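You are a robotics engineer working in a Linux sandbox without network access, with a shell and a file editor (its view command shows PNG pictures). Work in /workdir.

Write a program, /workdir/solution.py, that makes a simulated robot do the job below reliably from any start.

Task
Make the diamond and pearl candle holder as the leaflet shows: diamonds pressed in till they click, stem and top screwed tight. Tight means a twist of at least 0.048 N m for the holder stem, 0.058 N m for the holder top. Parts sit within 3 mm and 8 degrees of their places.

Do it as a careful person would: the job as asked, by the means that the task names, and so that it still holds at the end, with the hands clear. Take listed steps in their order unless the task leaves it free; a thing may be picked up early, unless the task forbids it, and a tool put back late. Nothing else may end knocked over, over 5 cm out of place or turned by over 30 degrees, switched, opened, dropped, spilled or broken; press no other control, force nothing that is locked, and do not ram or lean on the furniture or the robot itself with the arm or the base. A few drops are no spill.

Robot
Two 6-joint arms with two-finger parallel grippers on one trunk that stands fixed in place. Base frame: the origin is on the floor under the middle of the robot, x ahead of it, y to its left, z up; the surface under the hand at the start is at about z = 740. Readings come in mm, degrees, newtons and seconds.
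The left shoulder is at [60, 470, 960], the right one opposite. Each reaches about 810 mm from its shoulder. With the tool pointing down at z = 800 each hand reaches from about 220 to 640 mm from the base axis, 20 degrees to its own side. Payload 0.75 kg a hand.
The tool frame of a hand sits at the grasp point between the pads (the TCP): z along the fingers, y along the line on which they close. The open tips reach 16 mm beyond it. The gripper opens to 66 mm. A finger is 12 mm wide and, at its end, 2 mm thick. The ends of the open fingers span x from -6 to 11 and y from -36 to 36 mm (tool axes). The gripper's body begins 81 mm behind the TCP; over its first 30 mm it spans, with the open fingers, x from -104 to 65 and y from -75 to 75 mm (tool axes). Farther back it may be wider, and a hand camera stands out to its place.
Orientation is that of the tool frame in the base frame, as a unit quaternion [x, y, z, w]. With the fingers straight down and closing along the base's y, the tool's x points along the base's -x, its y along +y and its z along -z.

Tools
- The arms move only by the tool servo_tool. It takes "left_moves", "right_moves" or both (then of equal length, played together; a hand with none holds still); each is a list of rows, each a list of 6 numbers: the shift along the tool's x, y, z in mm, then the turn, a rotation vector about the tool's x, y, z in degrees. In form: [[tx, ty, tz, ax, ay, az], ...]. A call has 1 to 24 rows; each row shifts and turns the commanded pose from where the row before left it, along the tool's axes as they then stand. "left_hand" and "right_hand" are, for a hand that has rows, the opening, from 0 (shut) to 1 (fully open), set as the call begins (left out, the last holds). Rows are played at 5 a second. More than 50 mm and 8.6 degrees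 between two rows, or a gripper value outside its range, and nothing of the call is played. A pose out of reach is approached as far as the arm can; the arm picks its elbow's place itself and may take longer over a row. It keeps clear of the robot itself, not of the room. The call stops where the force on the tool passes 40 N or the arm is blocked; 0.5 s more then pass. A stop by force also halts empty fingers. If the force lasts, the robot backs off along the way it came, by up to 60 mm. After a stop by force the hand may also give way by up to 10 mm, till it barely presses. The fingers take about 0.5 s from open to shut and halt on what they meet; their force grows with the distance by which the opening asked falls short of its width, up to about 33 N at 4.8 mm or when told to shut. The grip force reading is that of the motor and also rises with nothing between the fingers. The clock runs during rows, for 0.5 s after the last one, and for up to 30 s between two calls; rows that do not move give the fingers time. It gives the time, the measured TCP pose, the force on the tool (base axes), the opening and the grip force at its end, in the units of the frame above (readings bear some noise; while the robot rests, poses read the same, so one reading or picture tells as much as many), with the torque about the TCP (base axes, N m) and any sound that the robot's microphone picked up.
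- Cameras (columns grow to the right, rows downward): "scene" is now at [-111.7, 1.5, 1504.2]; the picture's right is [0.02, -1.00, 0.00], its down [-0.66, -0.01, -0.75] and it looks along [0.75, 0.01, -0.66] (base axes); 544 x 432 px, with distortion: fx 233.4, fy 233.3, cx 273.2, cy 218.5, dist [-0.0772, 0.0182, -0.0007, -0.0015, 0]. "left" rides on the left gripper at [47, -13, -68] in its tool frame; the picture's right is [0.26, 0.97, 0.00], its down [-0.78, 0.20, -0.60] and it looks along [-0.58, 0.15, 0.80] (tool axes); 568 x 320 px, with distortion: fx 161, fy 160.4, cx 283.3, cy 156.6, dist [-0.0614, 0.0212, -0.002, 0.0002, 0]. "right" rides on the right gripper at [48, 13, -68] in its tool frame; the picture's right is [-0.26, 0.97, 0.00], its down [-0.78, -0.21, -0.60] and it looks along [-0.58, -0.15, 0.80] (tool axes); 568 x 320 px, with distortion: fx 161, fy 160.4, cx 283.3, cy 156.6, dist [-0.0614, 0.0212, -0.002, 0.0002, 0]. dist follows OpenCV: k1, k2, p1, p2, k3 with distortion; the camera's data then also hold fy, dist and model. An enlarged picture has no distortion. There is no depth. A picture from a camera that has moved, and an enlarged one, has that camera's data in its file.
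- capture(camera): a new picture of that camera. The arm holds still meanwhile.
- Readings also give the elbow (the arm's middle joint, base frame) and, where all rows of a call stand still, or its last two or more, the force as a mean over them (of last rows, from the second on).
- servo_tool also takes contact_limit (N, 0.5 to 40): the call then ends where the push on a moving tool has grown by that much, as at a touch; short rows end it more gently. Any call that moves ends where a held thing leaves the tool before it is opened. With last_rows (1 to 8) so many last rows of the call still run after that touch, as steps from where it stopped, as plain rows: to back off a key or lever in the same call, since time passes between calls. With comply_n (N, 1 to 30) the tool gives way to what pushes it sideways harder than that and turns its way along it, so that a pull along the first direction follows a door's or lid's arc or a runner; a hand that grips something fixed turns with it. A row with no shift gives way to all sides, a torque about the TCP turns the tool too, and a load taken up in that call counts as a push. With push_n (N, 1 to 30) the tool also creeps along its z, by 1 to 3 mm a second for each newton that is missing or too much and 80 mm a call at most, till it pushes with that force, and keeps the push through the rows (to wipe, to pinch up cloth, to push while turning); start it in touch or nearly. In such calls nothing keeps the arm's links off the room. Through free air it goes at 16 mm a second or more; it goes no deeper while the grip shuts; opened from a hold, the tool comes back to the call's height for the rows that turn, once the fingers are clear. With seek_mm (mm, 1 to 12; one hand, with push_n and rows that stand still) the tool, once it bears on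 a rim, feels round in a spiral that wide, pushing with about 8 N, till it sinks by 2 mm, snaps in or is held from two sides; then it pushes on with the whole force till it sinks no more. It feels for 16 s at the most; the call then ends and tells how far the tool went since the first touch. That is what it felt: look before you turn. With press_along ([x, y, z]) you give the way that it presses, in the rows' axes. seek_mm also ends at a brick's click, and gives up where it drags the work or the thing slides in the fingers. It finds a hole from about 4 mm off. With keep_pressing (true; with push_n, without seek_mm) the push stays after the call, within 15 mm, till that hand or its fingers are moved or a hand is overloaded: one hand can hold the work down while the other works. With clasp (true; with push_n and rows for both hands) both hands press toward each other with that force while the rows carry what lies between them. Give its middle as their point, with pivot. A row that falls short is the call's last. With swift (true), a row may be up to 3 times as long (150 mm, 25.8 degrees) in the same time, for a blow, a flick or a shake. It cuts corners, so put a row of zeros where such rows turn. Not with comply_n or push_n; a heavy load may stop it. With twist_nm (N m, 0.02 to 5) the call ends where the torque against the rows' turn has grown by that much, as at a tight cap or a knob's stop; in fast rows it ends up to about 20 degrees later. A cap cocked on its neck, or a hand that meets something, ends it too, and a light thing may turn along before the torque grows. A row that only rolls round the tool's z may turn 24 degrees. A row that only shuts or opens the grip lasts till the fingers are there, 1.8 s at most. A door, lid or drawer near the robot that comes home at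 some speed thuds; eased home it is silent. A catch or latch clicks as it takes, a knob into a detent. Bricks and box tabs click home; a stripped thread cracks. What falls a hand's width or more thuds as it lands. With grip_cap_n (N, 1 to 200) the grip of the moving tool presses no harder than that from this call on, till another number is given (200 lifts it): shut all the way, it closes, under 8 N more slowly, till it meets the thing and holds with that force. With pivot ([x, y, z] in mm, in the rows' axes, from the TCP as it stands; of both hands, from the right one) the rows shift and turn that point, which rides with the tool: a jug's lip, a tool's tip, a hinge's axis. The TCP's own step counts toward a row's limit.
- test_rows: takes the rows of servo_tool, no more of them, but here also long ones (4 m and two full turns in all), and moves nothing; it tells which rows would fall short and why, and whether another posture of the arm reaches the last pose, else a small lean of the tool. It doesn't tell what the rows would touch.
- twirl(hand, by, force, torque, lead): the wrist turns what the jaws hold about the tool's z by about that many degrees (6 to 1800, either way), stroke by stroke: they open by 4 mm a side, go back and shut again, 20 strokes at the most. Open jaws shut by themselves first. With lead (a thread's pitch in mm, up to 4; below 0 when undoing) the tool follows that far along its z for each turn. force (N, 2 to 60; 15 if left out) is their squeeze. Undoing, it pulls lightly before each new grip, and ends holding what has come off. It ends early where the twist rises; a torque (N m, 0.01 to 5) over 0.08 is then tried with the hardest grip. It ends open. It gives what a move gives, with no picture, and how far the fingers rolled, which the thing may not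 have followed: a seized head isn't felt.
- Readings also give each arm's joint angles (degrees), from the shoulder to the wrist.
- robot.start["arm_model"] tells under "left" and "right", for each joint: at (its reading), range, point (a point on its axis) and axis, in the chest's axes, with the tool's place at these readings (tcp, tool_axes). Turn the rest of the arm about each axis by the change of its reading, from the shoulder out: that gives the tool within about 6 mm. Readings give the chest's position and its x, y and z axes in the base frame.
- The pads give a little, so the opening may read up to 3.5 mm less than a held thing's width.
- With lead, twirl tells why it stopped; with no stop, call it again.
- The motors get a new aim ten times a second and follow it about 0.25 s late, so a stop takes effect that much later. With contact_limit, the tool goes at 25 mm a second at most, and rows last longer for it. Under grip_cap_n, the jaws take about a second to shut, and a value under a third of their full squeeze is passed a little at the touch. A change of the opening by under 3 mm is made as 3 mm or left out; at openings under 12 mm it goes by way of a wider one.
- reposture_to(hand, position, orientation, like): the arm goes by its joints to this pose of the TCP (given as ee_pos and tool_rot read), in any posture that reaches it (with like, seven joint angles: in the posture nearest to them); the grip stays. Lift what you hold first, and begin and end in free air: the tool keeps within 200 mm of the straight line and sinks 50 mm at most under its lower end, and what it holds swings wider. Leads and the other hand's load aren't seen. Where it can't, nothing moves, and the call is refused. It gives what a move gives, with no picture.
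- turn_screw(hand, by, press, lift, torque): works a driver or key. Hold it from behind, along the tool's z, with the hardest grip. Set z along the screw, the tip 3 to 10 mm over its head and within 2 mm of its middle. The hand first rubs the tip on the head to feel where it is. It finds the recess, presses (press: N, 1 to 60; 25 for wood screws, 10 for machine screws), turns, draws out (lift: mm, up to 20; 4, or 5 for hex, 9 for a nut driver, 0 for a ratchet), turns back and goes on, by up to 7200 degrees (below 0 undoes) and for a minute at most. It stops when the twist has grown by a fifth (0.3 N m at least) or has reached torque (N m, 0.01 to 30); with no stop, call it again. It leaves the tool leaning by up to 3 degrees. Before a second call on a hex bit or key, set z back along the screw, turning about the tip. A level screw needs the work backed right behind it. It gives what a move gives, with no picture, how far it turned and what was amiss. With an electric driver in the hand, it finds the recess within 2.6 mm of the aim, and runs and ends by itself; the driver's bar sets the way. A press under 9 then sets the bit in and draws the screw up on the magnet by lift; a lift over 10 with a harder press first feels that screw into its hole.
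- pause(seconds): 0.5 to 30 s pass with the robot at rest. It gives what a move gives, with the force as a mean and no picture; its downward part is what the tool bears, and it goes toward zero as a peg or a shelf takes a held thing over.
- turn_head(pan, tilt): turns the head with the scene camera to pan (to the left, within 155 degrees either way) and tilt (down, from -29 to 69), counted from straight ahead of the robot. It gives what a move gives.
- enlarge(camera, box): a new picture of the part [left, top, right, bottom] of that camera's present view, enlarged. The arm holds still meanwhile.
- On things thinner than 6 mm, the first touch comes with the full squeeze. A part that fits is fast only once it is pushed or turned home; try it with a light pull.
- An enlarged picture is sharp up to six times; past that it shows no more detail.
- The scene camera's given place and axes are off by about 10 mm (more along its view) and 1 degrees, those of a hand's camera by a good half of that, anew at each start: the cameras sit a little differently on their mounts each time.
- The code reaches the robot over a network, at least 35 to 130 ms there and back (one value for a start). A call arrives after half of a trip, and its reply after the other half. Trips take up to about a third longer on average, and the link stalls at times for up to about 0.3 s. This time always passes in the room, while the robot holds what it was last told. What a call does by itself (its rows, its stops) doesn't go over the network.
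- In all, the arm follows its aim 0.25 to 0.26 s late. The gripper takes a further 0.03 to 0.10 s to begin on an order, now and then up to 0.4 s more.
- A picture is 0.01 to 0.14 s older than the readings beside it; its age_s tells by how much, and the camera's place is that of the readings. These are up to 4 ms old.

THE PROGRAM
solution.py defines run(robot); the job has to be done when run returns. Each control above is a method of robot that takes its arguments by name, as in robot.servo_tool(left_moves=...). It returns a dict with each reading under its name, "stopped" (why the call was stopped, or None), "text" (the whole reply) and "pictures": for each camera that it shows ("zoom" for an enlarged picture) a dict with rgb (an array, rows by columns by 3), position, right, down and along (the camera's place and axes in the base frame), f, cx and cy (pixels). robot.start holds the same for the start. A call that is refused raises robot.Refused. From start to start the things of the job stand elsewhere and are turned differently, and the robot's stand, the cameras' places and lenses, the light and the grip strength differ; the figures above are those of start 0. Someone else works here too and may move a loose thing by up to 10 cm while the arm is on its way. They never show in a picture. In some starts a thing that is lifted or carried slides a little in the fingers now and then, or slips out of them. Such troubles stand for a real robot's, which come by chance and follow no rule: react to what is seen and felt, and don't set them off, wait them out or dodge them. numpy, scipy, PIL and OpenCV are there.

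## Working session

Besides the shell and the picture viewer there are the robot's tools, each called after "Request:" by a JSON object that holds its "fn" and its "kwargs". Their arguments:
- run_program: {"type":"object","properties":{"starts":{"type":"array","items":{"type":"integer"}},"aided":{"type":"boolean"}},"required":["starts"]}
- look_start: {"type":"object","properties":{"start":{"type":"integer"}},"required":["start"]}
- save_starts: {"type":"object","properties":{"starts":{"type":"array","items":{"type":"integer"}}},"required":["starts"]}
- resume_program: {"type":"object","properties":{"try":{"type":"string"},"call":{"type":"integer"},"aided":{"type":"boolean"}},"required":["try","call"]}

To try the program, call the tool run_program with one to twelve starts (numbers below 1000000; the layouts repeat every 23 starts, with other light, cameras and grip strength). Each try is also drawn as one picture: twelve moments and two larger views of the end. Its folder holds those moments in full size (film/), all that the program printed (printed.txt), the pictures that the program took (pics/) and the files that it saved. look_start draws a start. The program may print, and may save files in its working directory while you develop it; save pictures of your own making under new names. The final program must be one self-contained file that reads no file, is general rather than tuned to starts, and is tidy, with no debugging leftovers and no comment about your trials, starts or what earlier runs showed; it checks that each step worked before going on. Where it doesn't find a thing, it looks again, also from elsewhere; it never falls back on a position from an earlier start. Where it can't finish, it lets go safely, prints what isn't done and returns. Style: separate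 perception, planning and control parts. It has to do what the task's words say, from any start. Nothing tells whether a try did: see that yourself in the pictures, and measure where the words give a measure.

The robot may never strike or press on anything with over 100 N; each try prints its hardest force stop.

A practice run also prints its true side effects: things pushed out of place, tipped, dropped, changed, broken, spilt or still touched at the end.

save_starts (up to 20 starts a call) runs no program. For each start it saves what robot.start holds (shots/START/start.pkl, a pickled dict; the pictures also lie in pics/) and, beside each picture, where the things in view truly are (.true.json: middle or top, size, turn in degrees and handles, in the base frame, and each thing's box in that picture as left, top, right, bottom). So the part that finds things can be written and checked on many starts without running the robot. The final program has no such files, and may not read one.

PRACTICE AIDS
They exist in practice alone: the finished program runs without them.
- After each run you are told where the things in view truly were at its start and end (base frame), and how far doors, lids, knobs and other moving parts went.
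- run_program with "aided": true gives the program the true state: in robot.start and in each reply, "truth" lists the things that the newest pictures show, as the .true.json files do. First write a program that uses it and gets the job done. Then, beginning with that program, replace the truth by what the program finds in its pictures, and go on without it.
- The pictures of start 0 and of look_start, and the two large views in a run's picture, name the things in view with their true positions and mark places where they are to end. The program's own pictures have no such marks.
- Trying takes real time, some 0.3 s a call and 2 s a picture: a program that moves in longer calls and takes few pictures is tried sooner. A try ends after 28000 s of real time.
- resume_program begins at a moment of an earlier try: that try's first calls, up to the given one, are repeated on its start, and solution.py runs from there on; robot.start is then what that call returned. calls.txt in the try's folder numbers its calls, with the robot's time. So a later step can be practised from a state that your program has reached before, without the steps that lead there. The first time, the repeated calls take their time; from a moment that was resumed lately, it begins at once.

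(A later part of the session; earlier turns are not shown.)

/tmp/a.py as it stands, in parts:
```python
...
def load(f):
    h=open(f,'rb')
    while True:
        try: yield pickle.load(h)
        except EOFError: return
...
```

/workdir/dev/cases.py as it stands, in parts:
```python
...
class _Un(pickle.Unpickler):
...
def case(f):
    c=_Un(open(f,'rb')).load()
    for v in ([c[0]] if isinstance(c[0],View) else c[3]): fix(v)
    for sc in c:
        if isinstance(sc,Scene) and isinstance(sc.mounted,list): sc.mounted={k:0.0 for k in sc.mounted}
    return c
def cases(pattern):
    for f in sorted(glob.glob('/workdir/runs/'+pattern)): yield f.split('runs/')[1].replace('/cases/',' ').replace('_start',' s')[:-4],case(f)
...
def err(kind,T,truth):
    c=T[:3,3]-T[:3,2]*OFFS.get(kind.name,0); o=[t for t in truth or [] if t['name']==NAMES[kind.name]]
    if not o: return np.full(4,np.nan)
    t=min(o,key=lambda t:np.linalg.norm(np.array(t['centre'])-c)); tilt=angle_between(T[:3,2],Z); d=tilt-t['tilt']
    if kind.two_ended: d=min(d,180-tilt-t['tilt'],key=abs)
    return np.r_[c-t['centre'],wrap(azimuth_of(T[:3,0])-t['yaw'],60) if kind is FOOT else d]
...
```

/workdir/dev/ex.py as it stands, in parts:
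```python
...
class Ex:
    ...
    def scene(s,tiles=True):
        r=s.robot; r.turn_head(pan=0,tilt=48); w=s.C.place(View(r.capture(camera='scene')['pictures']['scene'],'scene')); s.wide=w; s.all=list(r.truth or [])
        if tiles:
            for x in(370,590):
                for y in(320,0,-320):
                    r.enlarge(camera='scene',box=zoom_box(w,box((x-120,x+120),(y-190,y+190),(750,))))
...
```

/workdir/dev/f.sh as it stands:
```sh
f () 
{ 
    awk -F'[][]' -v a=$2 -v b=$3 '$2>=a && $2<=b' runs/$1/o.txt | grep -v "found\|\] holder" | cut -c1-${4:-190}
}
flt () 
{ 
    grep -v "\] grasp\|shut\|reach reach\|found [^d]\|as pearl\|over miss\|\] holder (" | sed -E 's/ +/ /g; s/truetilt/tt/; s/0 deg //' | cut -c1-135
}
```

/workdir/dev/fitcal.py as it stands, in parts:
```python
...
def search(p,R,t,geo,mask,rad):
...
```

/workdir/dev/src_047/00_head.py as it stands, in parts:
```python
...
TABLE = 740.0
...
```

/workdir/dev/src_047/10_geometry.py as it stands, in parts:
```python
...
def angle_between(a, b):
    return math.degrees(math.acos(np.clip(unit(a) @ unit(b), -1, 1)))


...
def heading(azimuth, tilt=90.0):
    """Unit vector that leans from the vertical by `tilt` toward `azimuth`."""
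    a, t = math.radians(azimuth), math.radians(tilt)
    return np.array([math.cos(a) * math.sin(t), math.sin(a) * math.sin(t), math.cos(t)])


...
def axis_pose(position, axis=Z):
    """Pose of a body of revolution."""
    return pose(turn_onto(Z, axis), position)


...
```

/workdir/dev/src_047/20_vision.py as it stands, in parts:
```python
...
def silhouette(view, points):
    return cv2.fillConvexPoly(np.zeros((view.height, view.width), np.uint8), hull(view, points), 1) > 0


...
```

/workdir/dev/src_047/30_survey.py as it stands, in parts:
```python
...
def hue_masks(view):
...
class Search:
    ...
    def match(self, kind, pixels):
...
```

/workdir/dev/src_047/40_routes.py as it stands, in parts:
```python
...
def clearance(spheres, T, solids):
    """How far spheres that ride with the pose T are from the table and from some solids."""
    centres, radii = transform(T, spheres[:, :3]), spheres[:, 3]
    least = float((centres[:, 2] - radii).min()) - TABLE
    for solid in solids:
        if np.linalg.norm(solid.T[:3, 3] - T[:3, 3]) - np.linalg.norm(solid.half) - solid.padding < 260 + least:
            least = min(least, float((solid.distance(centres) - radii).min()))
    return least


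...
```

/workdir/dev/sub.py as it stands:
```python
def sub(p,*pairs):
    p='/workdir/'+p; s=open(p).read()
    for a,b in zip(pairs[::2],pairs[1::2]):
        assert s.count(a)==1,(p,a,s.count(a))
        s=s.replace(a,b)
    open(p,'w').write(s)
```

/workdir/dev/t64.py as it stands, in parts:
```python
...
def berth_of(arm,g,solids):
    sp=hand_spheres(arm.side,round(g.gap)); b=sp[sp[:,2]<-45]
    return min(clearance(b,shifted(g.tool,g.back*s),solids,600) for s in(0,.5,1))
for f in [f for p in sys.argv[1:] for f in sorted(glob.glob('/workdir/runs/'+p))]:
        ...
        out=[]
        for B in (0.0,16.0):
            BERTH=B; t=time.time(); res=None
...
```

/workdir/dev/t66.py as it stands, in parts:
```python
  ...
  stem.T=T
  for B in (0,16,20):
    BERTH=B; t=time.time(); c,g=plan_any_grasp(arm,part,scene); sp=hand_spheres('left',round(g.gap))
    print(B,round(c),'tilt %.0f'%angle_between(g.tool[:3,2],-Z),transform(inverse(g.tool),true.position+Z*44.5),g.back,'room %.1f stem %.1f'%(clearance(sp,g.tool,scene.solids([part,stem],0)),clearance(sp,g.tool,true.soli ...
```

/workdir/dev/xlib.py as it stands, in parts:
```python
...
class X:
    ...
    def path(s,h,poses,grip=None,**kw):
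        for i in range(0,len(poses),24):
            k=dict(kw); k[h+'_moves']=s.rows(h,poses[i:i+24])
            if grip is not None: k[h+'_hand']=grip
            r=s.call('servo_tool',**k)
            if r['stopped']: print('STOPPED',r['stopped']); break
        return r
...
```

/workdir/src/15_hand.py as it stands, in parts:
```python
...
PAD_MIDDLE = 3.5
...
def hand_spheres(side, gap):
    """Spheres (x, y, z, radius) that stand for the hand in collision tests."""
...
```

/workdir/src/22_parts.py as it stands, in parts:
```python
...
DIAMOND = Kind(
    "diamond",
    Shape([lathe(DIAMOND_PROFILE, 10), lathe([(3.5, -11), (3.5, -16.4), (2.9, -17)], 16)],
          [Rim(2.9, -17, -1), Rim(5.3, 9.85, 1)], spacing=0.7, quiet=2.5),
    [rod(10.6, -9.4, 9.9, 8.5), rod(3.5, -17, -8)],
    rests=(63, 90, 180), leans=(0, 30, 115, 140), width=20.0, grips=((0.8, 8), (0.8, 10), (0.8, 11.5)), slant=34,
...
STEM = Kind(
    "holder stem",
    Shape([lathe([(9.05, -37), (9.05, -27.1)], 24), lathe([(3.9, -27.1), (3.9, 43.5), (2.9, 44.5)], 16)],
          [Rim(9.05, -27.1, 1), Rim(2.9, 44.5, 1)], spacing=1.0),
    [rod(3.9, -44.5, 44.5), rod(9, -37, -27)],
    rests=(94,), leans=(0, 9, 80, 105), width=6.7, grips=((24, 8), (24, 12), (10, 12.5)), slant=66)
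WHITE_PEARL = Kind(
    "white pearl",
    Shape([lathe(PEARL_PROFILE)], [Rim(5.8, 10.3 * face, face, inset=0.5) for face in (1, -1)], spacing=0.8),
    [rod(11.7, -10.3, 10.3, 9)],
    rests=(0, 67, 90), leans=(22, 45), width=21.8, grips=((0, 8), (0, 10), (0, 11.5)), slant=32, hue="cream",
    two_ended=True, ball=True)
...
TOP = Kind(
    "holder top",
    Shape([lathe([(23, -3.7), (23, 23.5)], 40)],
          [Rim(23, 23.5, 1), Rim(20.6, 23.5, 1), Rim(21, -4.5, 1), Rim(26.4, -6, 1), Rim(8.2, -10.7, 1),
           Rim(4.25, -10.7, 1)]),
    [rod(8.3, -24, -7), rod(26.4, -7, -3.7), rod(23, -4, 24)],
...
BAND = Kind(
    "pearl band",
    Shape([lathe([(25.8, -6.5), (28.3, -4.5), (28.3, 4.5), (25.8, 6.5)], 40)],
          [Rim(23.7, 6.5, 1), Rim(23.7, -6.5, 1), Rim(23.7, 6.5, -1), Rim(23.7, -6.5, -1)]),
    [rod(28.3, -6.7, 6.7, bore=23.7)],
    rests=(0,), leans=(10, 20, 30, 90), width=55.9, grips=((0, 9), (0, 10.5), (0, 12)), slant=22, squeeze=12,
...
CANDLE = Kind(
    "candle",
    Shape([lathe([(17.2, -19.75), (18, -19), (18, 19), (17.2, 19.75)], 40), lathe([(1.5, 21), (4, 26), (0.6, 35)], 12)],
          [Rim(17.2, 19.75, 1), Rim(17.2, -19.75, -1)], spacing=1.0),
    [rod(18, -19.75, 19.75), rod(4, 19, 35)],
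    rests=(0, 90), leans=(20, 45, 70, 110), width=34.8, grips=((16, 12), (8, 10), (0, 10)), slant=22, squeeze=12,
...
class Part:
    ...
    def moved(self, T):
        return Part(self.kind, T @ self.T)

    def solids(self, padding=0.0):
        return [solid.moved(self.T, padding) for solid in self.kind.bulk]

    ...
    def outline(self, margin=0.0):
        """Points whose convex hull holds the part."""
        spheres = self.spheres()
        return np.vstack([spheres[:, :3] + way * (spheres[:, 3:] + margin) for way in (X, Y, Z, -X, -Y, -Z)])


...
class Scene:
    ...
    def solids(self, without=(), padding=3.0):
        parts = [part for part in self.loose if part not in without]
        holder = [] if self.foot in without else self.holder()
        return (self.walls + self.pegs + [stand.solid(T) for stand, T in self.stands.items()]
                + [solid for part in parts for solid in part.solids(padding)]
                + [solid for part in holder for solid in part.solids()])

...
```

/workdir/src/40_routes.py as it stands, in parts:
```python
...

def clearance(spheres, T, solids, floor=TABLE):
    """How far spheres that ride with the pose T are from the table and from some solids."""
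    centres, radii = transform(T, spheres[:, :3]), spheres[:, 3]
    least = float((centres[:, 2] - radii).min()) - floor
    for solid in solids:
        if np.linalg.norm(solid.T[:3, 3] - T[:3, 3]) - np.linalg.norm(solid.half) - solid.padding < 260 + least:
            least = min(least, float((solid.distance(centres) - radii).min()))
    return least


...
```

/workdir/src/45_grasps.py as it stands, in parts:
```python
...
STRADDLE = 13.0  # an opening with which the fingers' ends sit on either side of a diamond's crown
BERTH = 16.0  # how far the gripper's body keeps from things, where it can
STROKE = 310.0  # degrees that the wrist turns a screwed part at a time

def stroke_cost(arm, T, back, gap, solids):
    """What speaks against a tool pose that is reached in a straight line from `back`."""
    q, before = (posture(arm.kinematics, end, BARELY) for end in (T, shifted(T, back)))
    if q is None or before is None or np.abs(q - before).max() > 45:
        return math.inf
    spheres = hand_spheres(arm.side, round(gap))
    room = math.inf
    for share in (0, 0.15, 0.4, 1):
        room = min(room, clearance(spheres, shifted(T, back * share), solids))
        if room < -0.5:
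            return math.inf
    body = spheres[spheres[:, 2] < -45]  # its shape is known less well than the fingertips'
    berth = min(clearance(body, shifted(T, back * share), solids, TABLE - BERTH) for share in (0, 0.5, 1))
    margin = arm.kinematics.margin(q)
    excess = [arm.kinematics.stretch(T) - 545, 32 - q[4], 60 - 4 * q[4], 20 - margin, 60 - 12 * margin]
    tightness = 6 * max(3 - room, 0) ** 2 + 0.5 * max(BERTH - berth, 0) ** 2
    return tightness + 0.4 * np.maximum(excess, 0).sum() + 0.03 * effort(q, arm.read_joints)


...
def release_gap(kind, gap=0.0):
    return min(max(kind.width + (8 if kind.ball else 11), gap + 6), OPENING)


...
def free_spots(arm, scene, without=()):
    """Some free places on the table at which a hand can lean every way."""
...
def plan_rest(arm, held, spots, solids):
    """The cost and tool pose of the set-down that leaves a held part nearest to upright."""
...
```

View /workdir/runs/049_start52/film.png

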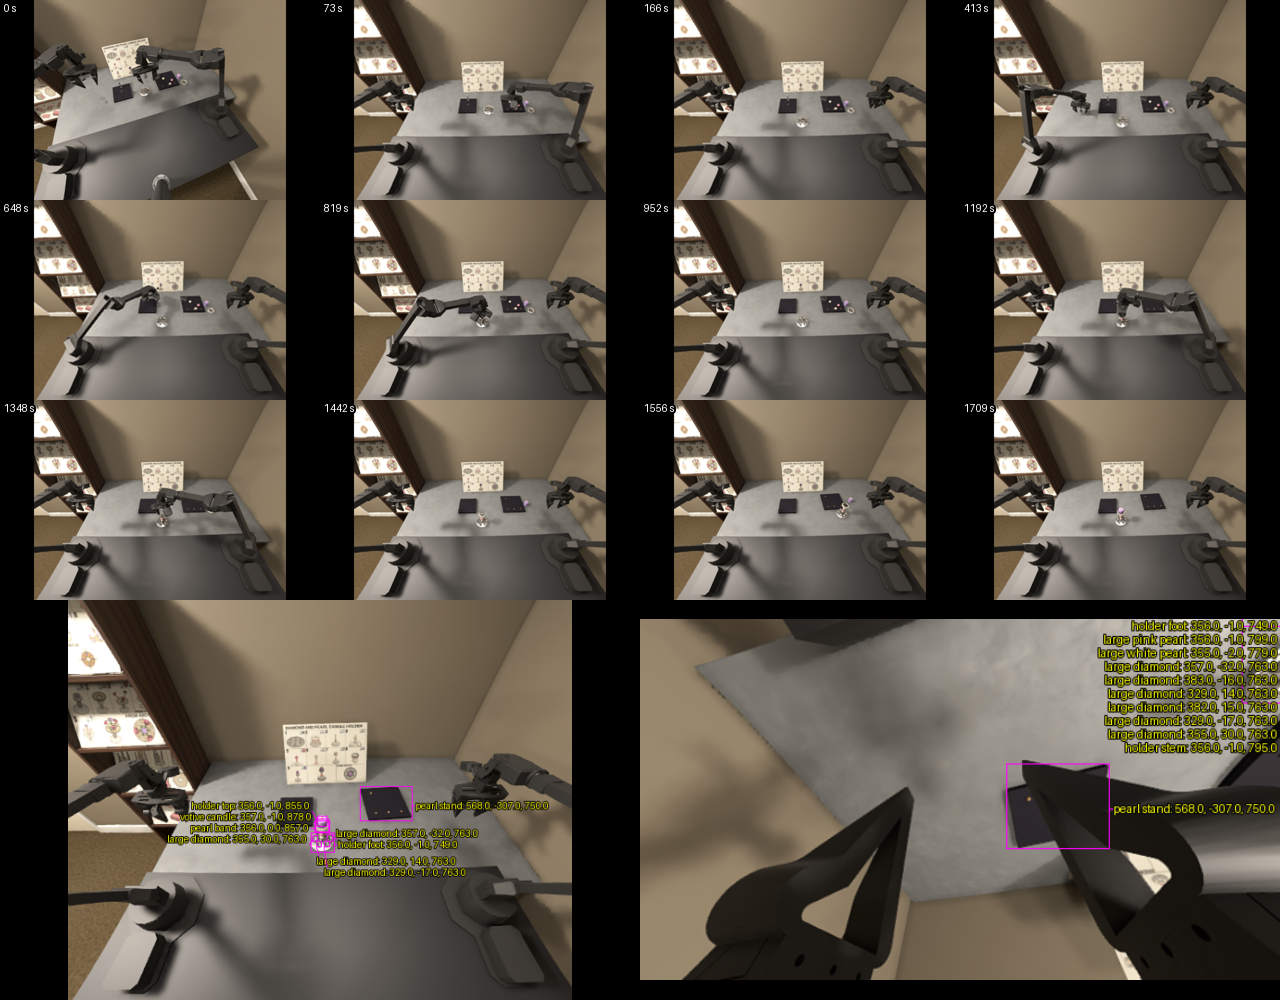

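```bash
cd /workdir; awk -F'[][]' '$2>=765 && $2<=901' runs/049_start52/o.txt | cut -c1-200; cat dev/t56.py
```

```text
[765]   sits sup 0.62 n 105 at [338.1 -14.6 854.4] tilt 1 moved [-1.   0.4 -0.3] 1 deg err [-1.9 -3.6 -2.6] truetilt 0
[765] === STEP 13 candle t 1434 cpu 221 wall 1563
[775] holder (0.53, array([340.26, -13.08, 734.72])) (0.2, array([352.42,  -8.56, 740.35]))
[775]   found candle 0.47 [ 521.47 -428.89  759.47]
[779] inspect candle sup 0.35 n 617 at [ 515.8 -429.3  771.1] tilt 109 moved [-5.6 -0.4 11.6] 108 deg err [-48.2  45.5   1.6] truetilt 0
[783] inspect candle sup 0.25 n 517 at [ 497.2 -426.5  749.7] tilt 101 moved [-18.6   2.9 -21.4] 7 deg err [-66.8  48.1 -18.8] truetilt 0
[783]   found candle 0.0 None
[787] onholder candle sup 0.50 n 653 at [338.9 -20.1 882. ] tilt 2 moved [0. 0. 0.] 0 deg err [-225.4  462.   122.6] truetilt 0
[791] inspect candle sup 0.45 n 667 at [344.  -17.1 867.1] tilt 23 moved [  5.1   3.  -14.9] 22 deg err [-221.2  467.7  107.1] truetilt 0
[795] inspect candle sup 0.52 n 663 at [340.9  -9.1 858.2] tilt 22 moved [-3.1  8.  -8.9] 44 deg err [-223.   470.1   98.2] truetilt 0
[795] grasp plan_grasp right 44.0 [20.  2.  3. -0. 28. 49.]
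[797]   confirm sup 0.38 n 336 at [339.4  -7.5 858.4] tilt 20 moved [-1.5  1.6  0.2] 2 deg err [-224.2  471.9   98.5] truetilt 0
[799]   reach reaching for the candle [-0.4   1.72 -0.53] None
[800]   shut 45.1
[802] TROUBLE moving the right arm: stopped in row 20 (right hand): the force on the tool passed its limit at 57 N (the readings are from after the stop); the commanded pose is now the measured one 
[815] holder (0.03, array([334.04,  -3.65, 740.16])) (0.28, array([ 360.77, -541.62,  740.1 ]))
[818] TROUBLE moving the right arm: stopped in row 12 (right hand): the force on the tool passed its limit at 56 N (the readings are from after the stop); the commanded pose is now the measured one 
[820] TROUBLE moving the right arm: stopped in row 8 (right hand): the force on the tool passed its limit at 40 N (the readings are from after the stop); the commanded pose is now the measured one 
[823] TROUBLE moving the right arm: stopped in row 4 (right hand): the force on the tool passed its limit at 65 N (the readings are from after the stop); the commanded pose is now the measured one 
[834] STAND MOVED pearl stand [33.03 -5.43  0.  ]
[834] holder (0.03, array([ 354.9 , -545.7 ,  740.07])) (0.56, array([ 416.76, -363.42,  736.42]))
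[839]   holder sup 0.67 n 794 at [ 414.3 -363.1  739.2] tilt 0 moved [-2.5  0.4 -0.8] 0 deg err [-2.8 -3.  -0.8] truetilt 0 yawerr -1
[839] tow right 30.754910571786475
[840] TROUBLE moving the right arm: stopped in row 15 (right hand): the force on the tool passed its limit at 54 N (the readings are from after the stop); the commanded pose is now the measured one 
[852] holder (0.54, array([ 415.9 , -363.38,  736.64])) (0.55, array([ 415.9 , -363.39,  736.63]))
[852]   found candle 0.49 [ 562.86 -485.61  759.47]
[855]   holder sup 0.51 n 795 at [ 413.3 -363.2  737.9] tilt 0 moved [-2.6  0.2 -2.1] 0 deg err [-2.7 -3.2 -2.1] truetilt 0 yawerr -1
[855] tow right 29.816957223998724
[857]   holder sup 0.50 n 865 at [ 412.7 -361.7  741.2] tilt 0 moved [-0.6  1.5  3.2] 0 deg err [-4.4 -1.7  1.2] truetilt 0 yawerr 0
[859]   reach reaching for the diamond [-1.83  0.56  0.12] None
[860]   shut 20.2
[863]   towed None 20.2 [-6.5, -10.7, 7.2]
[867]   holder sup 0.45 n 865 at [354.1  -5.1 739.2] tilt 1 moved [10.6  2.1 -0.8] 1 deg err [-2.  -4.1 -0.8] truetilt 0 yawerr 0
[872] inspect candle sup 0.77 n 657 at [ 560.5 -485.4  761.2] tilt 0 moved [-2.4  0.2  1.7] 1 deg err [-3.5 -3.4  1.8] truetilt 0
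[872] grasp plan_grasp right 11.1 [ 0.  0.  4. -0. 28. 49.]
[875]   confirm sup 0.77 n 334 at [ 560.7 -484.5  761.8] tilt 1 moved [0.2 0.9 0.5] 2 deg err [-3.4 -2.3  2.4] truetilt 0
[877]   reach reaching for the candle [ 0.58 -0.41  0.03] None
[878]   shut 34.7
[881]   held sup 0.83 n 276 at [ 326.5 -103.8  807.5] tilt 0 moved [-0.3  0.2  1. ] 0 deg err [-1.6 -2.8 -0.9] truetilt 0
[883]   holder sup 0.51 n 646 at [355.1  -6.3 738.2] tilt 1 moved [ 1.  -1.1 -0.9] 1 deg err [-1.  -5.1 -1.8] truetilt 0 yawerr 1
[890]   over miss [0.9 0.9 0.2] F [1.2, 2.3, 2.6] gap 34.7 
[891]   in miss [ 0.7  0.5 -7.2] F [10.9, 16.6, 0.7] gap 34.7 
[892]   down miss [ 1.5 -0.   0.6] F [1.7, 3.6, 7.3] gap 34.7 
[898]   holder sup 0.43 n 1359 at [352.9  -4.4 740.6] tilt 1 moved [-2.2  1.8  2.3] 0 deg err [-3.1 -3.3  0.6] truetilt 0 yawerr -0
[899]   sits sup 0.74 n 222 at [353.1  -2.4 870.7] tilt 2 moved [0.3 0.4 0.4] 2 deg err [-4.1 -1.2  0.3] truetilt 0
[901] END t 1708 cpu 303 wall 1960 left 0 unheard 0
import pickle,sys,numpy as np
np.set_printoptions(precision=1,suppress=True,linewidth=200)
run,a,b,side=sys.argv[1],int(sys.argv[2]),int(sys.argv[3]),sys.argv[4]
f=open(f'runs/{run}/log.pks','rb'); n=-1
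while n<b:
    try: name,kw,r=pickle.load(f)
    except EOFError: break
    n+=1
    if n<a: continue
    if isinstance(r,str): print(n,name,r); continue
    if name in('capture','enlarge'):
        print(n,name,[(t['name'][7:],t['centre'],t['tilt']) for t in r.get('truth') or [] if t['name'] in('holder foot','holder stem')]); continue
    print(n,name[:5],r[side+'_ee_pos'],'F',r[side+'_force'],'gap',r[side+'_finger_gap'],r.get('heard',''),r['stopped'] or '')
```

```bash
cd /workdir; grep "stroke" runs/049_start52/o.txt | sed -E 's/ +/ /g; s/F \[[^]]*\]//' | cut -c1-200 | tail -7; echo; grep -h "onholder" runs/04*/o.txt runs/03[6-9]*/o.txt | sed -E 's/moved.*err/err/; s/n [0-9]+ at//' | awk '{print}' | sort -k3,5 | cut -c1-130 | awk '{ if ($0 ~ /sup 0\.[4-9]/) print }'; grep -h onholder runs/04*/o.txt runs/03[6-9]*/o.txt | wc -l
```

```text
[663] stroke 310 2.62 [338.3 -13.4 873.3]  Mz 0.04 gap 45.0 foot [340.0, -10.0, 749.0] yaw 37 t0 stem [340.0, -10.0, 794.0] yaw -147 t0 top [340.0, -10.0, 857.0] yaw -135 t0
[675] stroke 310 1.55 [338.5 -13.5 872.5]  Mz 0.0 gap 45.0 foot [340.0, -10.0, 749.0] yaw 37 t0 stem [340.0, -10.0, 794.0] yaw -147 t0 top [340.0, -10.0, 856.0] yaw -86 t0
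[688] stroke 310 0.47 [338.2 -14.2 869.5]  Mz 0.05 gap 44.8 foot [340.0, -10.0, 749.0] yaw 38 t0 stem [340.0, -10.0, 794.0] yaw -148 t0 top [340.0, -10.0, 855.0] yaw -38 t0
[700] stroke 112 0.09 [338. -13. 871.1]  Mz 0.0 gap 44.5 stopped in row 16 (right hand): the torque grew by the amoun foot [340.0, -10.0, 749.0] yaw 38 t0 stem [340.0, -10.0, 794.0] yaw -148 t0 top [3
[710] stroke 14 0.04 [337.9 -13.4 871.7]  Mz -0.04 gap 44.3 stopped in row 7 (right hand): the torque grew by the amount foot [340.0, -10.0, 749.0] yaw 38 t0 stem [340.0, -10.0, 794.0] yaw -148 t0 top
[714] stroke 6 0.02 [338. -13.4 871.6]  Mz 0.12 gap 44.3 foot [340.0, -10.0, 749.0] yaw 37 t0 stem [340.0, -10.0, 794.0] yaw -147 t0 top [340.0, -10.0, 854.0] yaw -168 t0
[718] stroke 6 -0.00 [338.1 -13.4 871.6]  Mz 0.15 gap 44.3 foot [340.0, -10.0, 749.0] yaw 37 t0 stem [340.0, -10.0, 794.0] yaw -147 t0 top [340.0, -10.0, 854.0] yaw -174 t0

[1312] onholder candle sup 0.40  [343.   14.  886.5] tilt 19 err [-8.5  4.1  1.7] truetilt 46
[1344] onholder candle sup 0.41  [338.4  11.1 892.2] tilt 20 err [-10.4   3.7   7.4] truetilt 46
[1360] onholder candle sup 0.41  [347.5  13.4 885.4] tilt 66 err [ 4.4  7.  -3.4] truetilt 46
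[1503] onholder candle sup 0.41  [339.   15.8 887. ] tilt 2 err [-10.2   5.7   2.6] truetilt 46
[1519] onholder candle sup 0.41  [338.4  16.  887.9] tilt 0 err [-10.6   6.    3.5] truetilt 46
[1153] onholder candle sup 0.42  [338.9  16.  887. ] tilt 1 err [-10.2   6.1   2.6] truetilt 46
[1169] onholder candle sup 0.43  [338.8  15.7 887.4] tilt 2 err [-10.4   5.6   3. ] truetilt 46
[1535] onholder candle sup 0.43  [339.3  14.9 886.8] tilt 4 err [-10.2   5.    2.4] truetilt 46
[1694] onholder candle sup 0.43  [339.   15.8 886.8] tilt 2 err [-10.2   5.7   2.4] truetilt 46
[1551] onholder candle sup 0.44  [338.8  15.7 887.2] tilt 2 err [-10.5   5.5   2.8] truetilt 46
[919] onholder candle sup 0.49  [337.5  -6.4 882.6] tilt 1 err [-124.5  383.5  132.2] truetilt 90
[787] onholder candle sup 0.50  [338.9 -20.1 882. ] tilt 2 err [-225.4  462.   122.6] truetilt 0
[948] onholder candle sup 0.52  [340.2   0.2 881.2] tilt 22 err [-122.5  387.4  130.2] truetilt 90
[979] onholder candle sup 0.52  [337.9  -7.8 887.2] tilt 2 err [-124.   382.   136.8] truetilt 90
[883] onholder candle sup 0.54  [331.4  -9.1 891.5] tilt 25 err [-127.4  381.4  140.3] truetilt 90
[946] onholder candle sup 0.54  [345.2 -18.6 892. ] tilt 25 err [-183.1  352.5  119.8] truetilt 0
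[979] onholder candle sup 0.56  [344.2 -18.7 890.5] tilt 25 err [-184.   352.3  118.4] truetilt 0
[915] onholder candle sup 0.57  [336.8 -14.7 890.2] tilt 26 err [-191.5  356.4  118. ] truetilt 0
[884] onholder candle sup 0.58  [336.2 -13.8 888.1] tilt 25 err [-192.1  357.2  115.9] truetilt 0
[131] onholder diamond sup 0.45  [318.3 -89.5 781. ] tilt 102 err [  33.9 -200.    32.7] truetilt 63
[782] onholder diamond sup 0.49  [311.6 -49.  762.6] tilt 134 err [ 3.  -1.   0.1] truetilt 132
[1208] onholder holder stem sup 0.41  [346.8  -9.9 801.2] tilt 77 err [-239.2 -170.9   40.2] truetilt 95
[1256] onholder holder stem sup 0.40  [352.3 -26.6 783.3] tilt 3 err [-233.7 -187.6   22.3] truetilt 95
[421] onholder holder stem sup 0.41  [337.2  -8.2 785.7] tilt 1 err [-107.8 -104.2   26.7] truetilt 90
[469] onholder holder stem sup 0.73  [342.4   9.1 795.6] tilt 6 err [1.4 0.1 0.6] truetilt 6
[564] onholder holder stem sup 0.61  [350.3 -16.5 758.4] tilt 103 err [2.3 0.5 0.4] truetilt 104
[808] onholder holder stem sup 0.43  [353.3 -26.5 784.5] tilt 2 err [-232.7 -187.5   23.5] truetilt 95
[851] onholder holder stem sup 0.67  [339.7 -45.5 786. ] tilt 110 err [ -7.3 -15.5   7. ] truetilt 68
[882] onholder holder stem sup 0.67  [339.8 -45.2 785.8] tilt 110 err [ -7.2 -15.2   6.8] truetilt 68
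[953] onholder holder stem sup 0.41  [353.5 -26.5 784.4] tilt 1 err [-232.5 -187.5   23.4] truetilt 95
[692] onholder holder top sup 0.50  [328.4 -18.3 872.3] tilt 175 err [-350.6  -74.3  109.3] truetilt 43
[759] onholder holder top sup 0.41  [311.9  19.3 746.8] tilt 99 err [-191.1  134.3  -16.2] truetilt 43
[785] onholder holder top sup 0.41  [360.7 -17.9 757.2] tilt 171 err [-207.3   87.1  -18.8] truetilt 0
[812] onholder pearl band sup 0.43  [338.3  -0.3 863.4] tilt 13 err [-10.7 111.7 116.4] truetilt 0
[887] onholder pearl band sup 0.43  [339.9  -2.1 864. ] tilt 21 err [-50.1 389.9 117. ] truetilt 0
[902] onholder pearl band sup 0.43  [339.8  -2.6 863.9] tilt 20 err [-50.2 389.4 116.9] truetilt 0
[986] onholder pearl band sup 0.44  [345.5  -9.2 863.9] tilt 21 err [-17.5 102.8 116.9] truetilt 0
[640] onholder white pearl sup 0.66  [333.2 -10.9 783. ] tilt 22 err [-0.8  0.1  3. ] truetilt 158
123
```

```bash
cd /workdir; . dev/f.sh; f 049_start53 182 356 175 | grep -v "as pearl\|shut\|reach reach" | sed -E 's/ +/ /g; s/truetilt/tt/; s/moved \[[^]]*\]//' | head -60
```

```text
[182] === STEP 3 diamond t 366 cpu 67 wall 326
[197] inspect diamond sup 0.22 n 373 at [456.8 280. 765.2] tilt 35  30 deg err [-29.1 -29.9 12.3] tt 90
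[201] inspect diamond sup 0.09 n 43 at [435.2 301.3 782.4] tilt 179  144 deg err [-50.9 -10.7 36. ] tt 90
[205] inspect diamond sup 0.61 n 388 at [489.5 306.4 750.2] tilt 89  4 deg err [ 4.9 -2.3 0.2] tt 90
[205] grasp plan_grasp left 163.4 [ 0. 89. 3. 0. 8. 34.]
[207] confirm sup 0.76 n 212 at [489.3 306.3 750.9] tilt 89  1 deg err [ 4.7 -2.4 0.8] tt 90
[213] held sup 0.69 n 160 at [479.8 307.4 793. ] tilt 90  0 deg err [ 4.2 -2.3 1. ] tt 90
[220] reach putting the diamond down [-1.61 -2.57 3.36] None
[227] inspect diamond sup 0.72 n 341 at [435.3 342.1 750.1] tilt 180  118 deg err [ 5.3 -0.9 0.7] tt 180
[227] grasp plan_grasp left 340.9 [ 30. 150. 4. -0. 9. 34.]
[229] confirm sup 0.89 n 191 at [435.4 342.3 750.2] tilt 180  0 deg err [ 5.4 -0.7 0.8] tt 180
[235] held sup 0.79 n 131 at [441.5 349.6 791.8] tilt 180  1 deg err [ 5.4 -1.4 0.4] tt 180
[242] reach putting the diamond down [ 4.31 -5.99 9.68] None
[249] inspect diamond sup 0.49 n 378 at [446.6 331.4 750.8] tilt 179  82 deg err [ 4.6 -1.5 1.4] tt 180
[253] inspect diamond sup 0.61 n 376 at [447.3 332.2 750. ] tilt 180  1 deg err [ 5.2 -0.8 0.6] tt 180
[253] grasp plan_grasp left 341.9 [ 30. 150. 4. -0. 9. 34.]
[255] confirm sup 0.84 n 191 at [447.2 332. 750.1] tilt 180  0 deg err [ 5.2 -1. 0.7] tt 180
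[261] held sup 0.91 n 132 at [444.9 330.3 792.1] tilt 180  1 deg err [ 4.8 -0.7 -0.3] tt 180
[264] reach putting the diamond down [ 0.91 -1.31 7.45] None
[271] inspect diamond sup 0.51 n 378 at [445.1 337. 750.4] tilt 180  82 deg err [ 4.1 -1. 1. ] tt 180
[275] inspect diamond sup 0.48 n 384 at [445.8 337.6 749.8] tilt 179  2 deg err [ 4.8 -0.4 0.4] tt 180
[275] grasp plan_grasp left 339.8 [ 30. 150. 4. 0. 9. 34.]
[277] confirm sup 0.89 n 191 at [445.4 337.5 750.2] tilt 180  0 deg err [ 4.4 -0.5 0.8] tt 180
[283] held sup 0.87 n 127 at [447.2 331.9 792.1] tilt 180  1 deg err [ 5.2 -1.1 -0.3] tt 180
[291] reach putting the diamond down [-3.74 -8.95 6.09] None
[298] inspect diamond sup 0.55 n 404 at [447. 340.7 750.3] tilt 91  24 deg err [ 4.5 -0.7 0.4] tt 90
[298] grasp plan_grasp left 164.6 [ 0. 91. 4. 0. 8. 34.]
[300] confirm sup 0.84 n 195 at [447.3 341. 750.4] tilt 90  2 deg err [ 4.8 -0.4 0.4] tt 90
[306] held sup 0.70 n 132 at [450.8 351.3 792.6] tilt 88  3 deg err [ 5.3 -1.1 0.5] tt 90
[311] reach putting the diamond down [-0.5 -0.23 0.02] None
[318] inspect diamond sup 0.39 n 367 at [449.4 359.9 750.6] tilt 82  47 deg err [ 4.8 -2.2 1. ] tt 63
[322] inspect diamond sup 0.54 n 413 at [450.3 360. 750.5] tilt 62  31 deg err [ 4.7 -1. -0.3] tt 63
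[322] grasp plan_grasp left 22.3 [30. 32. 4. 0. 9. 34.]
[324] confirm sup 0.81 n 213 at [450.5 360.2 751.1] tilt 61  1 deg err [ 5. -0.8 0.4] tt 63
[328] TROUBLE the diamond could not be turned upright 
[343] held sup 0.74 n 153 at [453.8 24.8 791.9] tilt 19  1 deg err [ 1.7 -0.1 0.5] tt 20
[345] holder sup 0.45 n 493 at [345.6 -4.6 740.1] tilt 1  1 deg err [1.6 2.3 0.1] tt 0 yawerr -1
[350] over miss [ 0.2 0.5 -0.4] F [-0.1, 0.1, 2.3] gap 20.4 
[351] in miss [-0.1 0. -6.8] F [-0.4, -0.2, 2.7] gap 20.4 
[352] press 15 [-4.2, 3.9, 17.3] [ 0.05 0.09 -1.18] 2
[353] press 6 [2.1, -2.6, 21.2] [ 0.37 -0.03 -2.26] 3
[353] down miss [ 0.2 0. -2.4] F [2.1, -2.6, 21.2] gap 20.4 
[356] === STEP 4 diamond t 711 cpu 172 wall 730
```

```bash
cd /workdir; grep -h "putting the" runs/04[0-9]*/o.txt | sed -E 's/.*putting the (.*) down \[(.*)\].*/\1 \2/' | awk '{n=sqrt($(NF)^2+$(NF-1)^2+$(NF-2)^2); k=(n>6)?"big":(n>3)?"mid":"ok"; c[k]++} END{for(k in c)print k,c[k]}'; grep -H "putting the" runs/04[0-9]*/o.txt | sed -E 's/runs.(.*).o.txt:/\1 /; s/ +reach putting the//; s/\[ */[ /2; s/\] / ] /2' | awk '{m=0; for(i=1;i<=NF;i++) if($i ~ /^-?[0-9]+\.[0-9]*$/ && ($i>4.5||$i<-4.5)) m=1; if(m)print}' | cut -c1-110
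python3 - <<'E'
import pickle,numpy as np
np.set_printoptions(precision=1,suppress=True,linewidth=200)
f=open('runs/049_start53/log.pks','rb'); n=-1
while n<292:
    name,kw,r=pickle.load(f); n+=1
    if (236<=n<=243 or 262<=n<=264) and name=='servo_tool':
        print(n,len(kw['left_moves']),r['left_ee_pos'],'F',r['left_force'],'M',r['left_wrist_torque'],np.array(r['left_joint angles']),r['stopped'], r['text'][:0])
    if n==238: print(r['text'][:600])
E
```

```text
mid 4
big 8
ok 210
040_start23 [115] diamond down [ -1.46  1.31  6.53 ] the held thing has left the tool
040_start23 [902] holder top down [ 2.43 0.08 6.9  ] None
041_start23 [111] diamond down [ 0.21 1.25 7.14 ] the held thing has left the tool
041_start23 [728] holder top down [ 1.61 0.36 5.35 ] None
043_start62 [491] holder stem down [ 6.04 -4.67 12.52 ] None
049_start53 [242] diamond down [ 4.31 -5.99  9.68 ] None
049_start53 [264] diamond down [ 0.91 -1.31  7.45 ] None
049_start53 [291] diamond down [ -3.74 -8.95  6.09 ] None
049_start53 [420] diamond down [ 3.83 -3.04  6.89 ] None
236 22 [458.6, 356.4, 805.5] F [-1.2, -1.1, 1.8] M [0.21, -0.16, 0.1] [  -4.3   45.5    0.    88.7   46.1   84.2 -140.4] None 
237 5 [461.5, 354.6, 782.7] F [-8.1, -0.8, 8.9] M [-0.07, 0.07, -0.17] [  -4.3   49.     0.    87.5   47.    82.6 -142.9] None 
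238 4 [464.6, 350.0, 780.6] F [-3.2, -3.0, 14.6] M [-0.02, 0.01, -0.26] [  -3.8   49.6    0.    86.7   47.6   82.5 -143.2] None 
time: 476.5
left_ee_pos: [464.6, 350.0, 780.6]
left_tool_rot: [0.746, 0.471, -0.394, 0.258]
left_force: [-3.2, -3.0, 14.6]
left_wrist_torque: [-0.02, 0.01, -0.26]
left_finger_gap: 20.0
left_grip_force: 33.3
left_joint angles: [-3.8, 49.6, 0.0, 86.7, 47.6, 82.5, -143.2]
left_elbow: [327.1, 486.8, 1109.0]
right_ee_pos: [292.0, -473.1, 989.6]
right_tool_rot: [-0.033, 0.999, -0.018, 0.014]
right_force: [0.3, 0.2, 0.1]
right_wrist_torque: [0.0, -0.01, -0.01]
right_finger_gap: 65.9
right_grip_force: 0.1
right_joint angles: [1.0, -23.6, 0.0, 127.0, -2.1, 75.0, -2.3]
right_elbow: [-4.8, -471.1, 1258.8
239 3 [462.2, 354.2, 782.6] F [8.6, -0.3, -2.4] M [-0.03, -0.02, -0.01] [  -4.1   48.9    0.    87.3   46.7   82.4 -142.4] None 
240 4 [460.1, 347.0, 779.6] F [0.7, -4.8, 16.0] M [0.06, -0.16, -0.14] [  -3.4   49.5    0.    87.6   47.7   82.2 -144.1] None 
241 3 [461.3, 354.5, 782.3] F [6.1, -0.4, -1.6] M [0.04, -0.08, 0.05] [  -4.2   48.8    0.    87.6   46.8   82.2 -142.9] None 
242 4 [464.4, 350.8, 780.4] F [-1.7, -1.1, 12.9] M [-0.06, -0.05, -0.23] [  -3.8   49.5    0.    86.9   47.5   82.2 -143.2] None 
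243 3 [465.5, 350.9, 778.2] F [-3.3, -3.8, 10.7] M [0.08, -0.32, 0.06] [  -3.8   49.8    0.    86.7   47.6   81.9 -143.3] None 
262 24 [459.0, 355.9, 807.2] F [0.7, -0.3, 1.4] M [0.2, -0.11, 0.03] [  -4.6   45.1    0.    89.5   47.    83.7 -143.1] None 
263 5 [459.5, 356.1, 780.1] F [-6.8, -0.7, 4.9] M [-0.03, 0.14, -0.16] [  -4.6   48.9    0.    88.4   47.2   81.9 -145. ] None 
264 3 [461.2, 355.7, 778.8] F [-10.5, 0.7, 16.2] M [0.27, -0.11, 0.03] [  -4.7   49.3    0.    88.1   47.9   81.9 -145.6] None 
```

```bash
cd /workdir; cat > dev/t67.py <<'E'
# set-down choices for some slants; body height over the table
exec(open('/workdir/dev/cases.py').read())
np.set_printoptions(precision=0,suppress=True,linewidth=200)
job,n0,_=_Un(open('/workdir/runs/049_start53/step03.pkl','rb')).load(); scene=job.scene; arm=job.rig.arms[0]
spots=free_spots(arm,scene); print(spots); solids=scene.solids()
for kind,slants,depth in ((DIAMOND,(62,90,120,150,165,180),9),(WHITE_PEARL,(67,90),8),(TOP,(60,97,150,180),10),(CANDLE,(58,90),10),(BAND,(52,),9),(STEM,(90,126),12)):
  for slant in slants:
   for way in (1,-1):
    axis=-heading(0 if way>0 else 180,slant); h=0 if kind.ball else kind.grips[1][0]
    held=Part(kind,axis_pose(np.array([PAD_MIDDLE,0,depth])-axis*h,axis)); c,T=plan_rest(arm,held,spots,solids)
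    if T is None: print(kind.name,slant*way,None); continue
    sp=hand_spheres('left',round(release_gap(kind))); b=sp[sp[:,2]<-45]
    print(kind.name,slant*way,'c%.0f'%c,'lean %.0f'%angle_between(T[:3,2],-Z),'tilt %.0f'%angle_between(held.moved(T).axis,Z),'body %.1f'%clearance(b,T,[]),'tips %.1f'%clearance(sp,T,[]))
E
python3 dev/t67.py > /tmp/a.txt; sed -i 's/solids, TABLE - BERTH) for share/solids, TABLE - 6) for share/' src/45_grasps.py; python3 dev/t67.py > /tmp/b.txt; paste /tmp/a.txt /tmp/b.txt | awk -F'\t' '{print $1 ($1==$2?"":"   => " $2)}'
```

```text
[array([360., 200., 740.]), array([330., 170., 740.]), array([480., 470., 740.])]
diamond 62 c161 lean 1 tilt 63 body 70.1 tips 4.9
diamond -62 c160 lean 1 tilt 63 body 70.2 tips 4.8
diamond 90 c161 lean 27 tilt 63 body 46.9 tips 3.1
diamond -90 c160 lean 27 tilt 63 body 51.3 tips 3.7
diamond 120 c177 lean 49 tilt 71 body 9.7 tips 2.9
diamond -120 c179 lean 41 tilt 79 body 17.6 tips 3.7
diamond 150 c329 lean 52 tilt 98 body 4.2 tips 3.0   => diamond 150 c329 lean 44 tilt 106 body 18.7 tips 2.9
diamond -150 c329 lean 44 tilt 106 body 10.2 tips 3.9
diamond 165 c452 lean 15 tilt 180 body 60.4 tips 3.1
diamond -165 c452 lean 15 tilt 180 body 62.0 tips 2.8
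diamond 180 c452 lean 0 tilt 180 body 69.7 tips 4.0
diamond -180 c452 lean 0 tilt 180 body 69.7 tips 4.0
white pearl 67 c181 lean 51 tilt 16 body 5.6 tips 2.5
white pearl -67 c304 lean 0 tilt 67 body 70.8 tips 5.1
white pearl 90 c305 lean 23 tilt 67 body 53.1 tips 3.5
white pearl -90 c304 lean 23 tilt 67 body 55.2 tips 4.0
holder top 60 c167 lean 60 tilt 0 body 17.3 tips 17.3
holder top -60 c168 lean 54 tilt 6 body 12.8 tips 12.8
holder top 97 c317 lean 52 tilt 45 body 27.6 tips 26.3
holder top -97 c316 lean 52 tilt 45 body 12.9 tips 12.9
holder top 150 c468 lean 53 tilt 97 body 16.3 tips 16.3
holder top -150 c465 lean 47 tilt 103 body 17.0 tips 17.0
holder top 180 c602 lean 0 tilt 180 body 70.8 tips 5.1
holder top -180 c602 lean 0 tilt 180 body 70.8 tips 5.1
candle 58 c166 lean 58 tilt 0 body 10.8 tips 10.8
candle -58 c167 lean 52 tilt 6 body 8.8 tips 8.8
candle 90 c302 lean 0 tilt 90 body 78.8 tips 13.1
candle -90 c302 lean 0 tilt 90 body 78.8 tips 13.1
pearl band 52 c170 lean 46 tilt 6 body 13.9 tips 1.7
pearl band -52 c164 lean 46 tilt 6 body 3.8 tips 2.7   => pearl band -52 c173 lean 46 tilt 6 body 3.8 tips 2.7
holder stem 90 c161 lean 10 tilt 100 body 64.4 tips 3.8
holder stem -90 c161 lean 10 tilt 100 body 65.5 tips 3.6
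holder stem 126 c162 lean 26 tilt 100 body 47.7 tips 2.4
holder stem -126 c161 lean 26 tilt 100 body 51.6 tips 3.0
```

```bash
cd /workdir; cat > dev/t68.py <<'E'
# outcome of set-downs: planned tilt against the tilt found
exec(open('/workdir/dev/cases.py').read())
import re,collections
C=collections.defaultdict(collections.Counter)
for o in sorted(glob.glob('/workdir/runs/04[0-9]*/o.txt')):
    L=open(o).read().split('\n'); d=os.path.dirname(o)
    for i,l in enumerate(L):
        m=re.search(r'putting the (diamond|white pearl|pink pearl) down \[(.*?)\]',l)
        if m and ' inspect ' in L[i+1] and 'truetilt' in L[i+1]:
            n=int(L[i+1][1:L[i+1].index(']')])
            try: c=_Un(open(f'{d}/cases/{n:04d}_inspect.pkl','rb')).load()
            except Exception as e: continue
            tt=int(L[i+1].split()[-1]); k=m[1].split()[-1]; p=angle_between(c[2].axis,Z)
            if k=='pearl': tt=min(tt,180-tt); p=min(p,180-p)
            C[k,int(round(p/8)*8),abs(float(m[2].split()[-1]))>3][tt]+=1
for k in sorted(C): print(k,dict(C[k]))
E
python3 dev/t68.py
```

```text
('diamond', 56, False) {63: 13, 90: 8}
('diamond', 64, False) {63: 119, 90: 4}
('diamond', 64, True) {90: 1, 180: 1}
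('diamond', 72, False) {63: 5}
('diamond', 72, True) {63: 1}
('diamond', 80, False) {90: 3, 63: 1}
('diamond', 88, False) {63: 1}
('diamond', 96, False) {90: 2, 63: 8}
('diamond', 96, True) {180: 2, 90: 1}
('diamond', 104, False) {63: 9, 90: 7}
('pearl', 8, False) {0: 1}
('pearl', 16, False) {0: 3, 90: 1}
('pearl', 64, False) {67: 2}
```

```bash
cd /workdir; python3 - <<'E'
exec(open('dev/sub.py').read())
sub('src/45_grasps.py','solids, TABLE - 6) for share','solids) for share','BERTH = 16.0  # how far the gripper\'s body keeps from things, where it can','BERTH = 15.0  # how far the gripper\'s body keeps from the table and from things, where it can')
sub('src/40_routes.py','solids, floor=TABLE):','solids):','.min()) - floor','.min()) - TABLE')
E
sed -i 's/,solids,600)/,solids)/; s/(0.0,16.0)/(0.0,15.0)/' dev/t64.py; sed -i 's/true.solids(),600)/true.solids())/; s/(0,16,20)/(15,)/' dev/t66.py
python3 dev/t67.py > /tmp/b.txt; paste /tmp/a.txt /tmp/b.txt | awk -F'\t' '{if($1!=$2) print $1 "   => " $2}'; (timeout 520 python3 dev/t64.py '049_start49/step06.pkl' '043_start5[12478]/step*.pkl' '043_start62/step*.pkl' 2>&1 | grep -- "->\|any\|none\|Error" | cut -c1-200)
```

```text
diamond 120 c177 lean 49 tilt 71 body 9.7 tips 2.9   => diamond 120 c180 lean 41 tilt 79 body 23.8 tips 2.7
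diamond 150 c329 lean 52 tilt 98 body 4.2 tips 3.0   => diamond 150 c329 lean 44 tilt 106 body 18.7 tips 2.9
diamond -150 c329 lean 44 tilt 106 body 10.2 tips 3.9   => diamond -150 c334 lean 44 tilt 106 body 10.2 tips 3.9
white pearl 67 c181 lean 51 tilt 16 body 5.6 tips 2.5   => white pearl 67 c196 lean 51 tilt 16 body 5.6 tips 2.5
white pearl -67 c304 lean 0 tilt 67 body 70.8 tips 5.1   => white pearl -67 c309 lean 0 tilt 67 body 70.8 tips 5.1
white pearl 90 c305 lean 23 tilt 67 body 53.1 tips 3.5   => white pearl 90 c309 lean 23 tilt 67 body 53.1 tips 3.5
white pearl -90 c304 lean 23 tilt 67 body 55.2 tips 4.0   => white pearl -90 c308 lean 23 tilt 67 body 55.2 tips 4.0
holder top -60 c168 lean 54 tilt 6 body 12.8 tips 12.8   => holder top -60 c169 lean 54 tilt 6 body 12.8 tips 12.8
holder top 97 c317 lean 52 tilt 45 body 27.6 tips 26.3   => holder top 97 c315 lean 52 tilt 45 body 27.6 tips 26.3
holder top -97 c316 lean 52 tilt 45 body 12.9 tips 12.9   => holder top -97 c315 lean 52 tilt 45 body 12.9 tips 12.9
holder top 150 c468 lean 53 tilt 97 body 16.3 tips 16.3   => holder top 150 c467 lean 53 tilt 97 body 16.3 tips 16.3
candle 58 c166 lean 58 tilt 0 body 10.8 tips 10.8   => candle 58 c170 lean 58 tilt 0 body 10.8 tips 10.8
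candle -58 c167 lean 52 tilt 6 body 8.8 tips 8.8   => candle -58 c176 lean 52 tilt 6 body 8.8 tips 8.8
pearl band -52 c164 lean 46 tilt 6 body 3.8 tips 2.7   => pearl band -52 c195 lean 46 tilt 6 body 3.8 tips 2.7
holder stem 90 c161 lean 10 tilt 100 body 64.4 tips 3.8   => holder stem 90 c160 lean 10 tilt 100 body 64.4 tips 3.8
holder stem -90 c161 lean 10 tilt 100 body 65.5 tips 3.6   => holder stem -90 c160 lean 10 tilt 100 body 65.5 tips 3.6
holder stem 126 c162 lean 26 tilt 100 body 47.7 tips 2.4   => holder stem 126 c161 lean 26 tilt 100 body 47.7 tips 2.4
holder stem -126 c161 lean 26 tilt 100 body 51.6 tips 3.0   => holder stem -126 c160 lean 26 tilt 100 body 51.6 tips 3.0
049_start49/step06 diamond [625. 167. 750.] any_grasp left c82 tilt 29 held 149 berth 11 7s 9s -> any_grasp left c86 tilt 27 held 150 berth 14
043_start51/step05 diamond [516. 225. 766.] grasp left c165 tilt 0 held 95 berth 10 0s 9s -> grasp left c172 tilt 20 held 75 berth 16
043_start51/step10 white pearl [515. -50. 752.] grasp right c199 tilt 51 held 62 berth 6 1s 1s -> grasp right c251 tilt 51 held 62 berth 8
043_start52/step03 diamond [512. 117. 766.] grasp left c168 tilt 8 held 80 berth 8 2s 2s -> grasp left c171 tilt 20 held 68 berth 18
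043_start52/step06 diamond [602.  23. 751.] grasp left c251 tilt 36 held 99 berth 4 1s 1s -> grasp left c310 tilt 35 held 93 berth 8
043_start54/step04 diamond [495. 318. 751.] grasp left c108 tilt 52 held 34 berth 4 0s 1s -> grasp left c164 tilt 0 held 85 berth 56
043_start54/step10 white pearl [ 647. -188.  750.] grasp right c55 tilt 20 held 21 berth 5 2s 2s -> grasp right c104 tilt 20 held 21 berth 9
043_start54/step12 pearl band [ 433. -351.  768.] grasp right c177 tilt 39 held 52 berth 13 0s 1s -> grasp right c181 tilt 42 held 47 berth 38
043_start57/step04 diamond [500. 434. 751.] grasp left c176 tilt 8 held 108 berth 50 5s 9s -> grasp left c177 tilt 15 held 101 berth 48
043_start58/step02 diamond [513. 215. 771.] grasp left c19 tilt 15 held 19 berth 12 0s 0s -> grasp left c12 tilt 8 held 26 berth 18
043_start58/step05 diamond [551. 113. 751.] grasp left c74 tilt 51 held 34 berth 6 1s 1s -> grasp left c112 tilt 51 held 34 berth 7
043_start58/step12 pearl band [ 528. -349.  768.] grasp right c179 tilt 39 held 52 berth 20 0s 2s -> grasp right c184 tilt 39 held 52 berth 22
```

```bash
cd /workdir; cat > dev/t69.py <<'E'
# hue share of real and phantom fits
exec(open('/workdir/dev/cases.py').read())
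import re
for o in sorted(glob.glob('/workdir/runs/04[0-9]*/o.txt')+glob.glob('/workdir/runs/03[79]*/o.txt')):
    d=os.path.dirname(o); out=[]
    for l in open(o):
        m=re.match(r'\[(\d+)\] (onholder|inspect) (candle|pearl band) sup (\S+)',l)
        if not m or float(m[4])<0.4: continue
        try: name,fit,part,views,scene,truth,held=case(f'{d}/cases/{int(m[1]):04d}_{m[2]}.pkl')
        except Exception as e: continue
        p=Part(part.kind,fit.T); e=np.linalg.norm(err(p.kind,fit.T,truth)[:3])
        sh=[hue_masks(v)[p.kind.hue][silhouette(v,p.outline(-3))].mean() for v in views]
        print(p.kind.name.split()[-1],'real' if e<15 else 'PHANTOM',m[2],m[4],'%.2f %.2f'%tuple(sh),d[-11:],m[1],flush=True)
E
python3 dev/t69.py > /tmp/hue.txt; for k in candle band; do echo $k; grep "^$k real" /tmp/hue.txt | sort -k5,5n | head -4; grep -c "^$k real" /tmp/hue.txt;  grep "^$k PH" /tmp/hue.txt | sort -k5,5nr | head -5; grep -c "^$k PH" /tmp/hue.txt; done
```

```text
candle
candle real inspect 0.81 0.02 0.70 037_start18 783
candle real inspect 0.83 0.03 0.72 042_start41 819
candle real inspect 0.65 0.06 0.32 042_start50 863
candle real inspect 0.76 0.08 0.65 /039_start9 766
78
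candle PHANTOM inspect 0.44 0.00 0.00 041_start29 987
candle PHANTOM inspect 0.45 0.00 0.00 049_start52 791
candle PHANTOM inspect 0.47 0.00 0.00 041_start29 983
candle PHANTOM inspect 0.49 0.00 0.00 040_start25 887
candle PHANTOM inspect 0.49 0.00 0.00 041_start29 892
25
band
band real inspect 0.64 0.23 0.21 040_start25 820
band real inspect 0.67 0.24 0.21 039_start24 920
band real inspect 0.76 0.24 0.41 037_start19 729
band real inspect 0.78 0.24 0.42 042_start36 767
63
band PHANTOM onholder 0.43 0.54 0.06 040_start31 887
band PHANTOM onholder 0.43 0.53 0.06 040_start31 902
band PHANTOM onholder 0.43 0.47 0.04 040_start25 812
band PHANTOM onholder 0.44 0.42 0.05 041_start24 986
4
```

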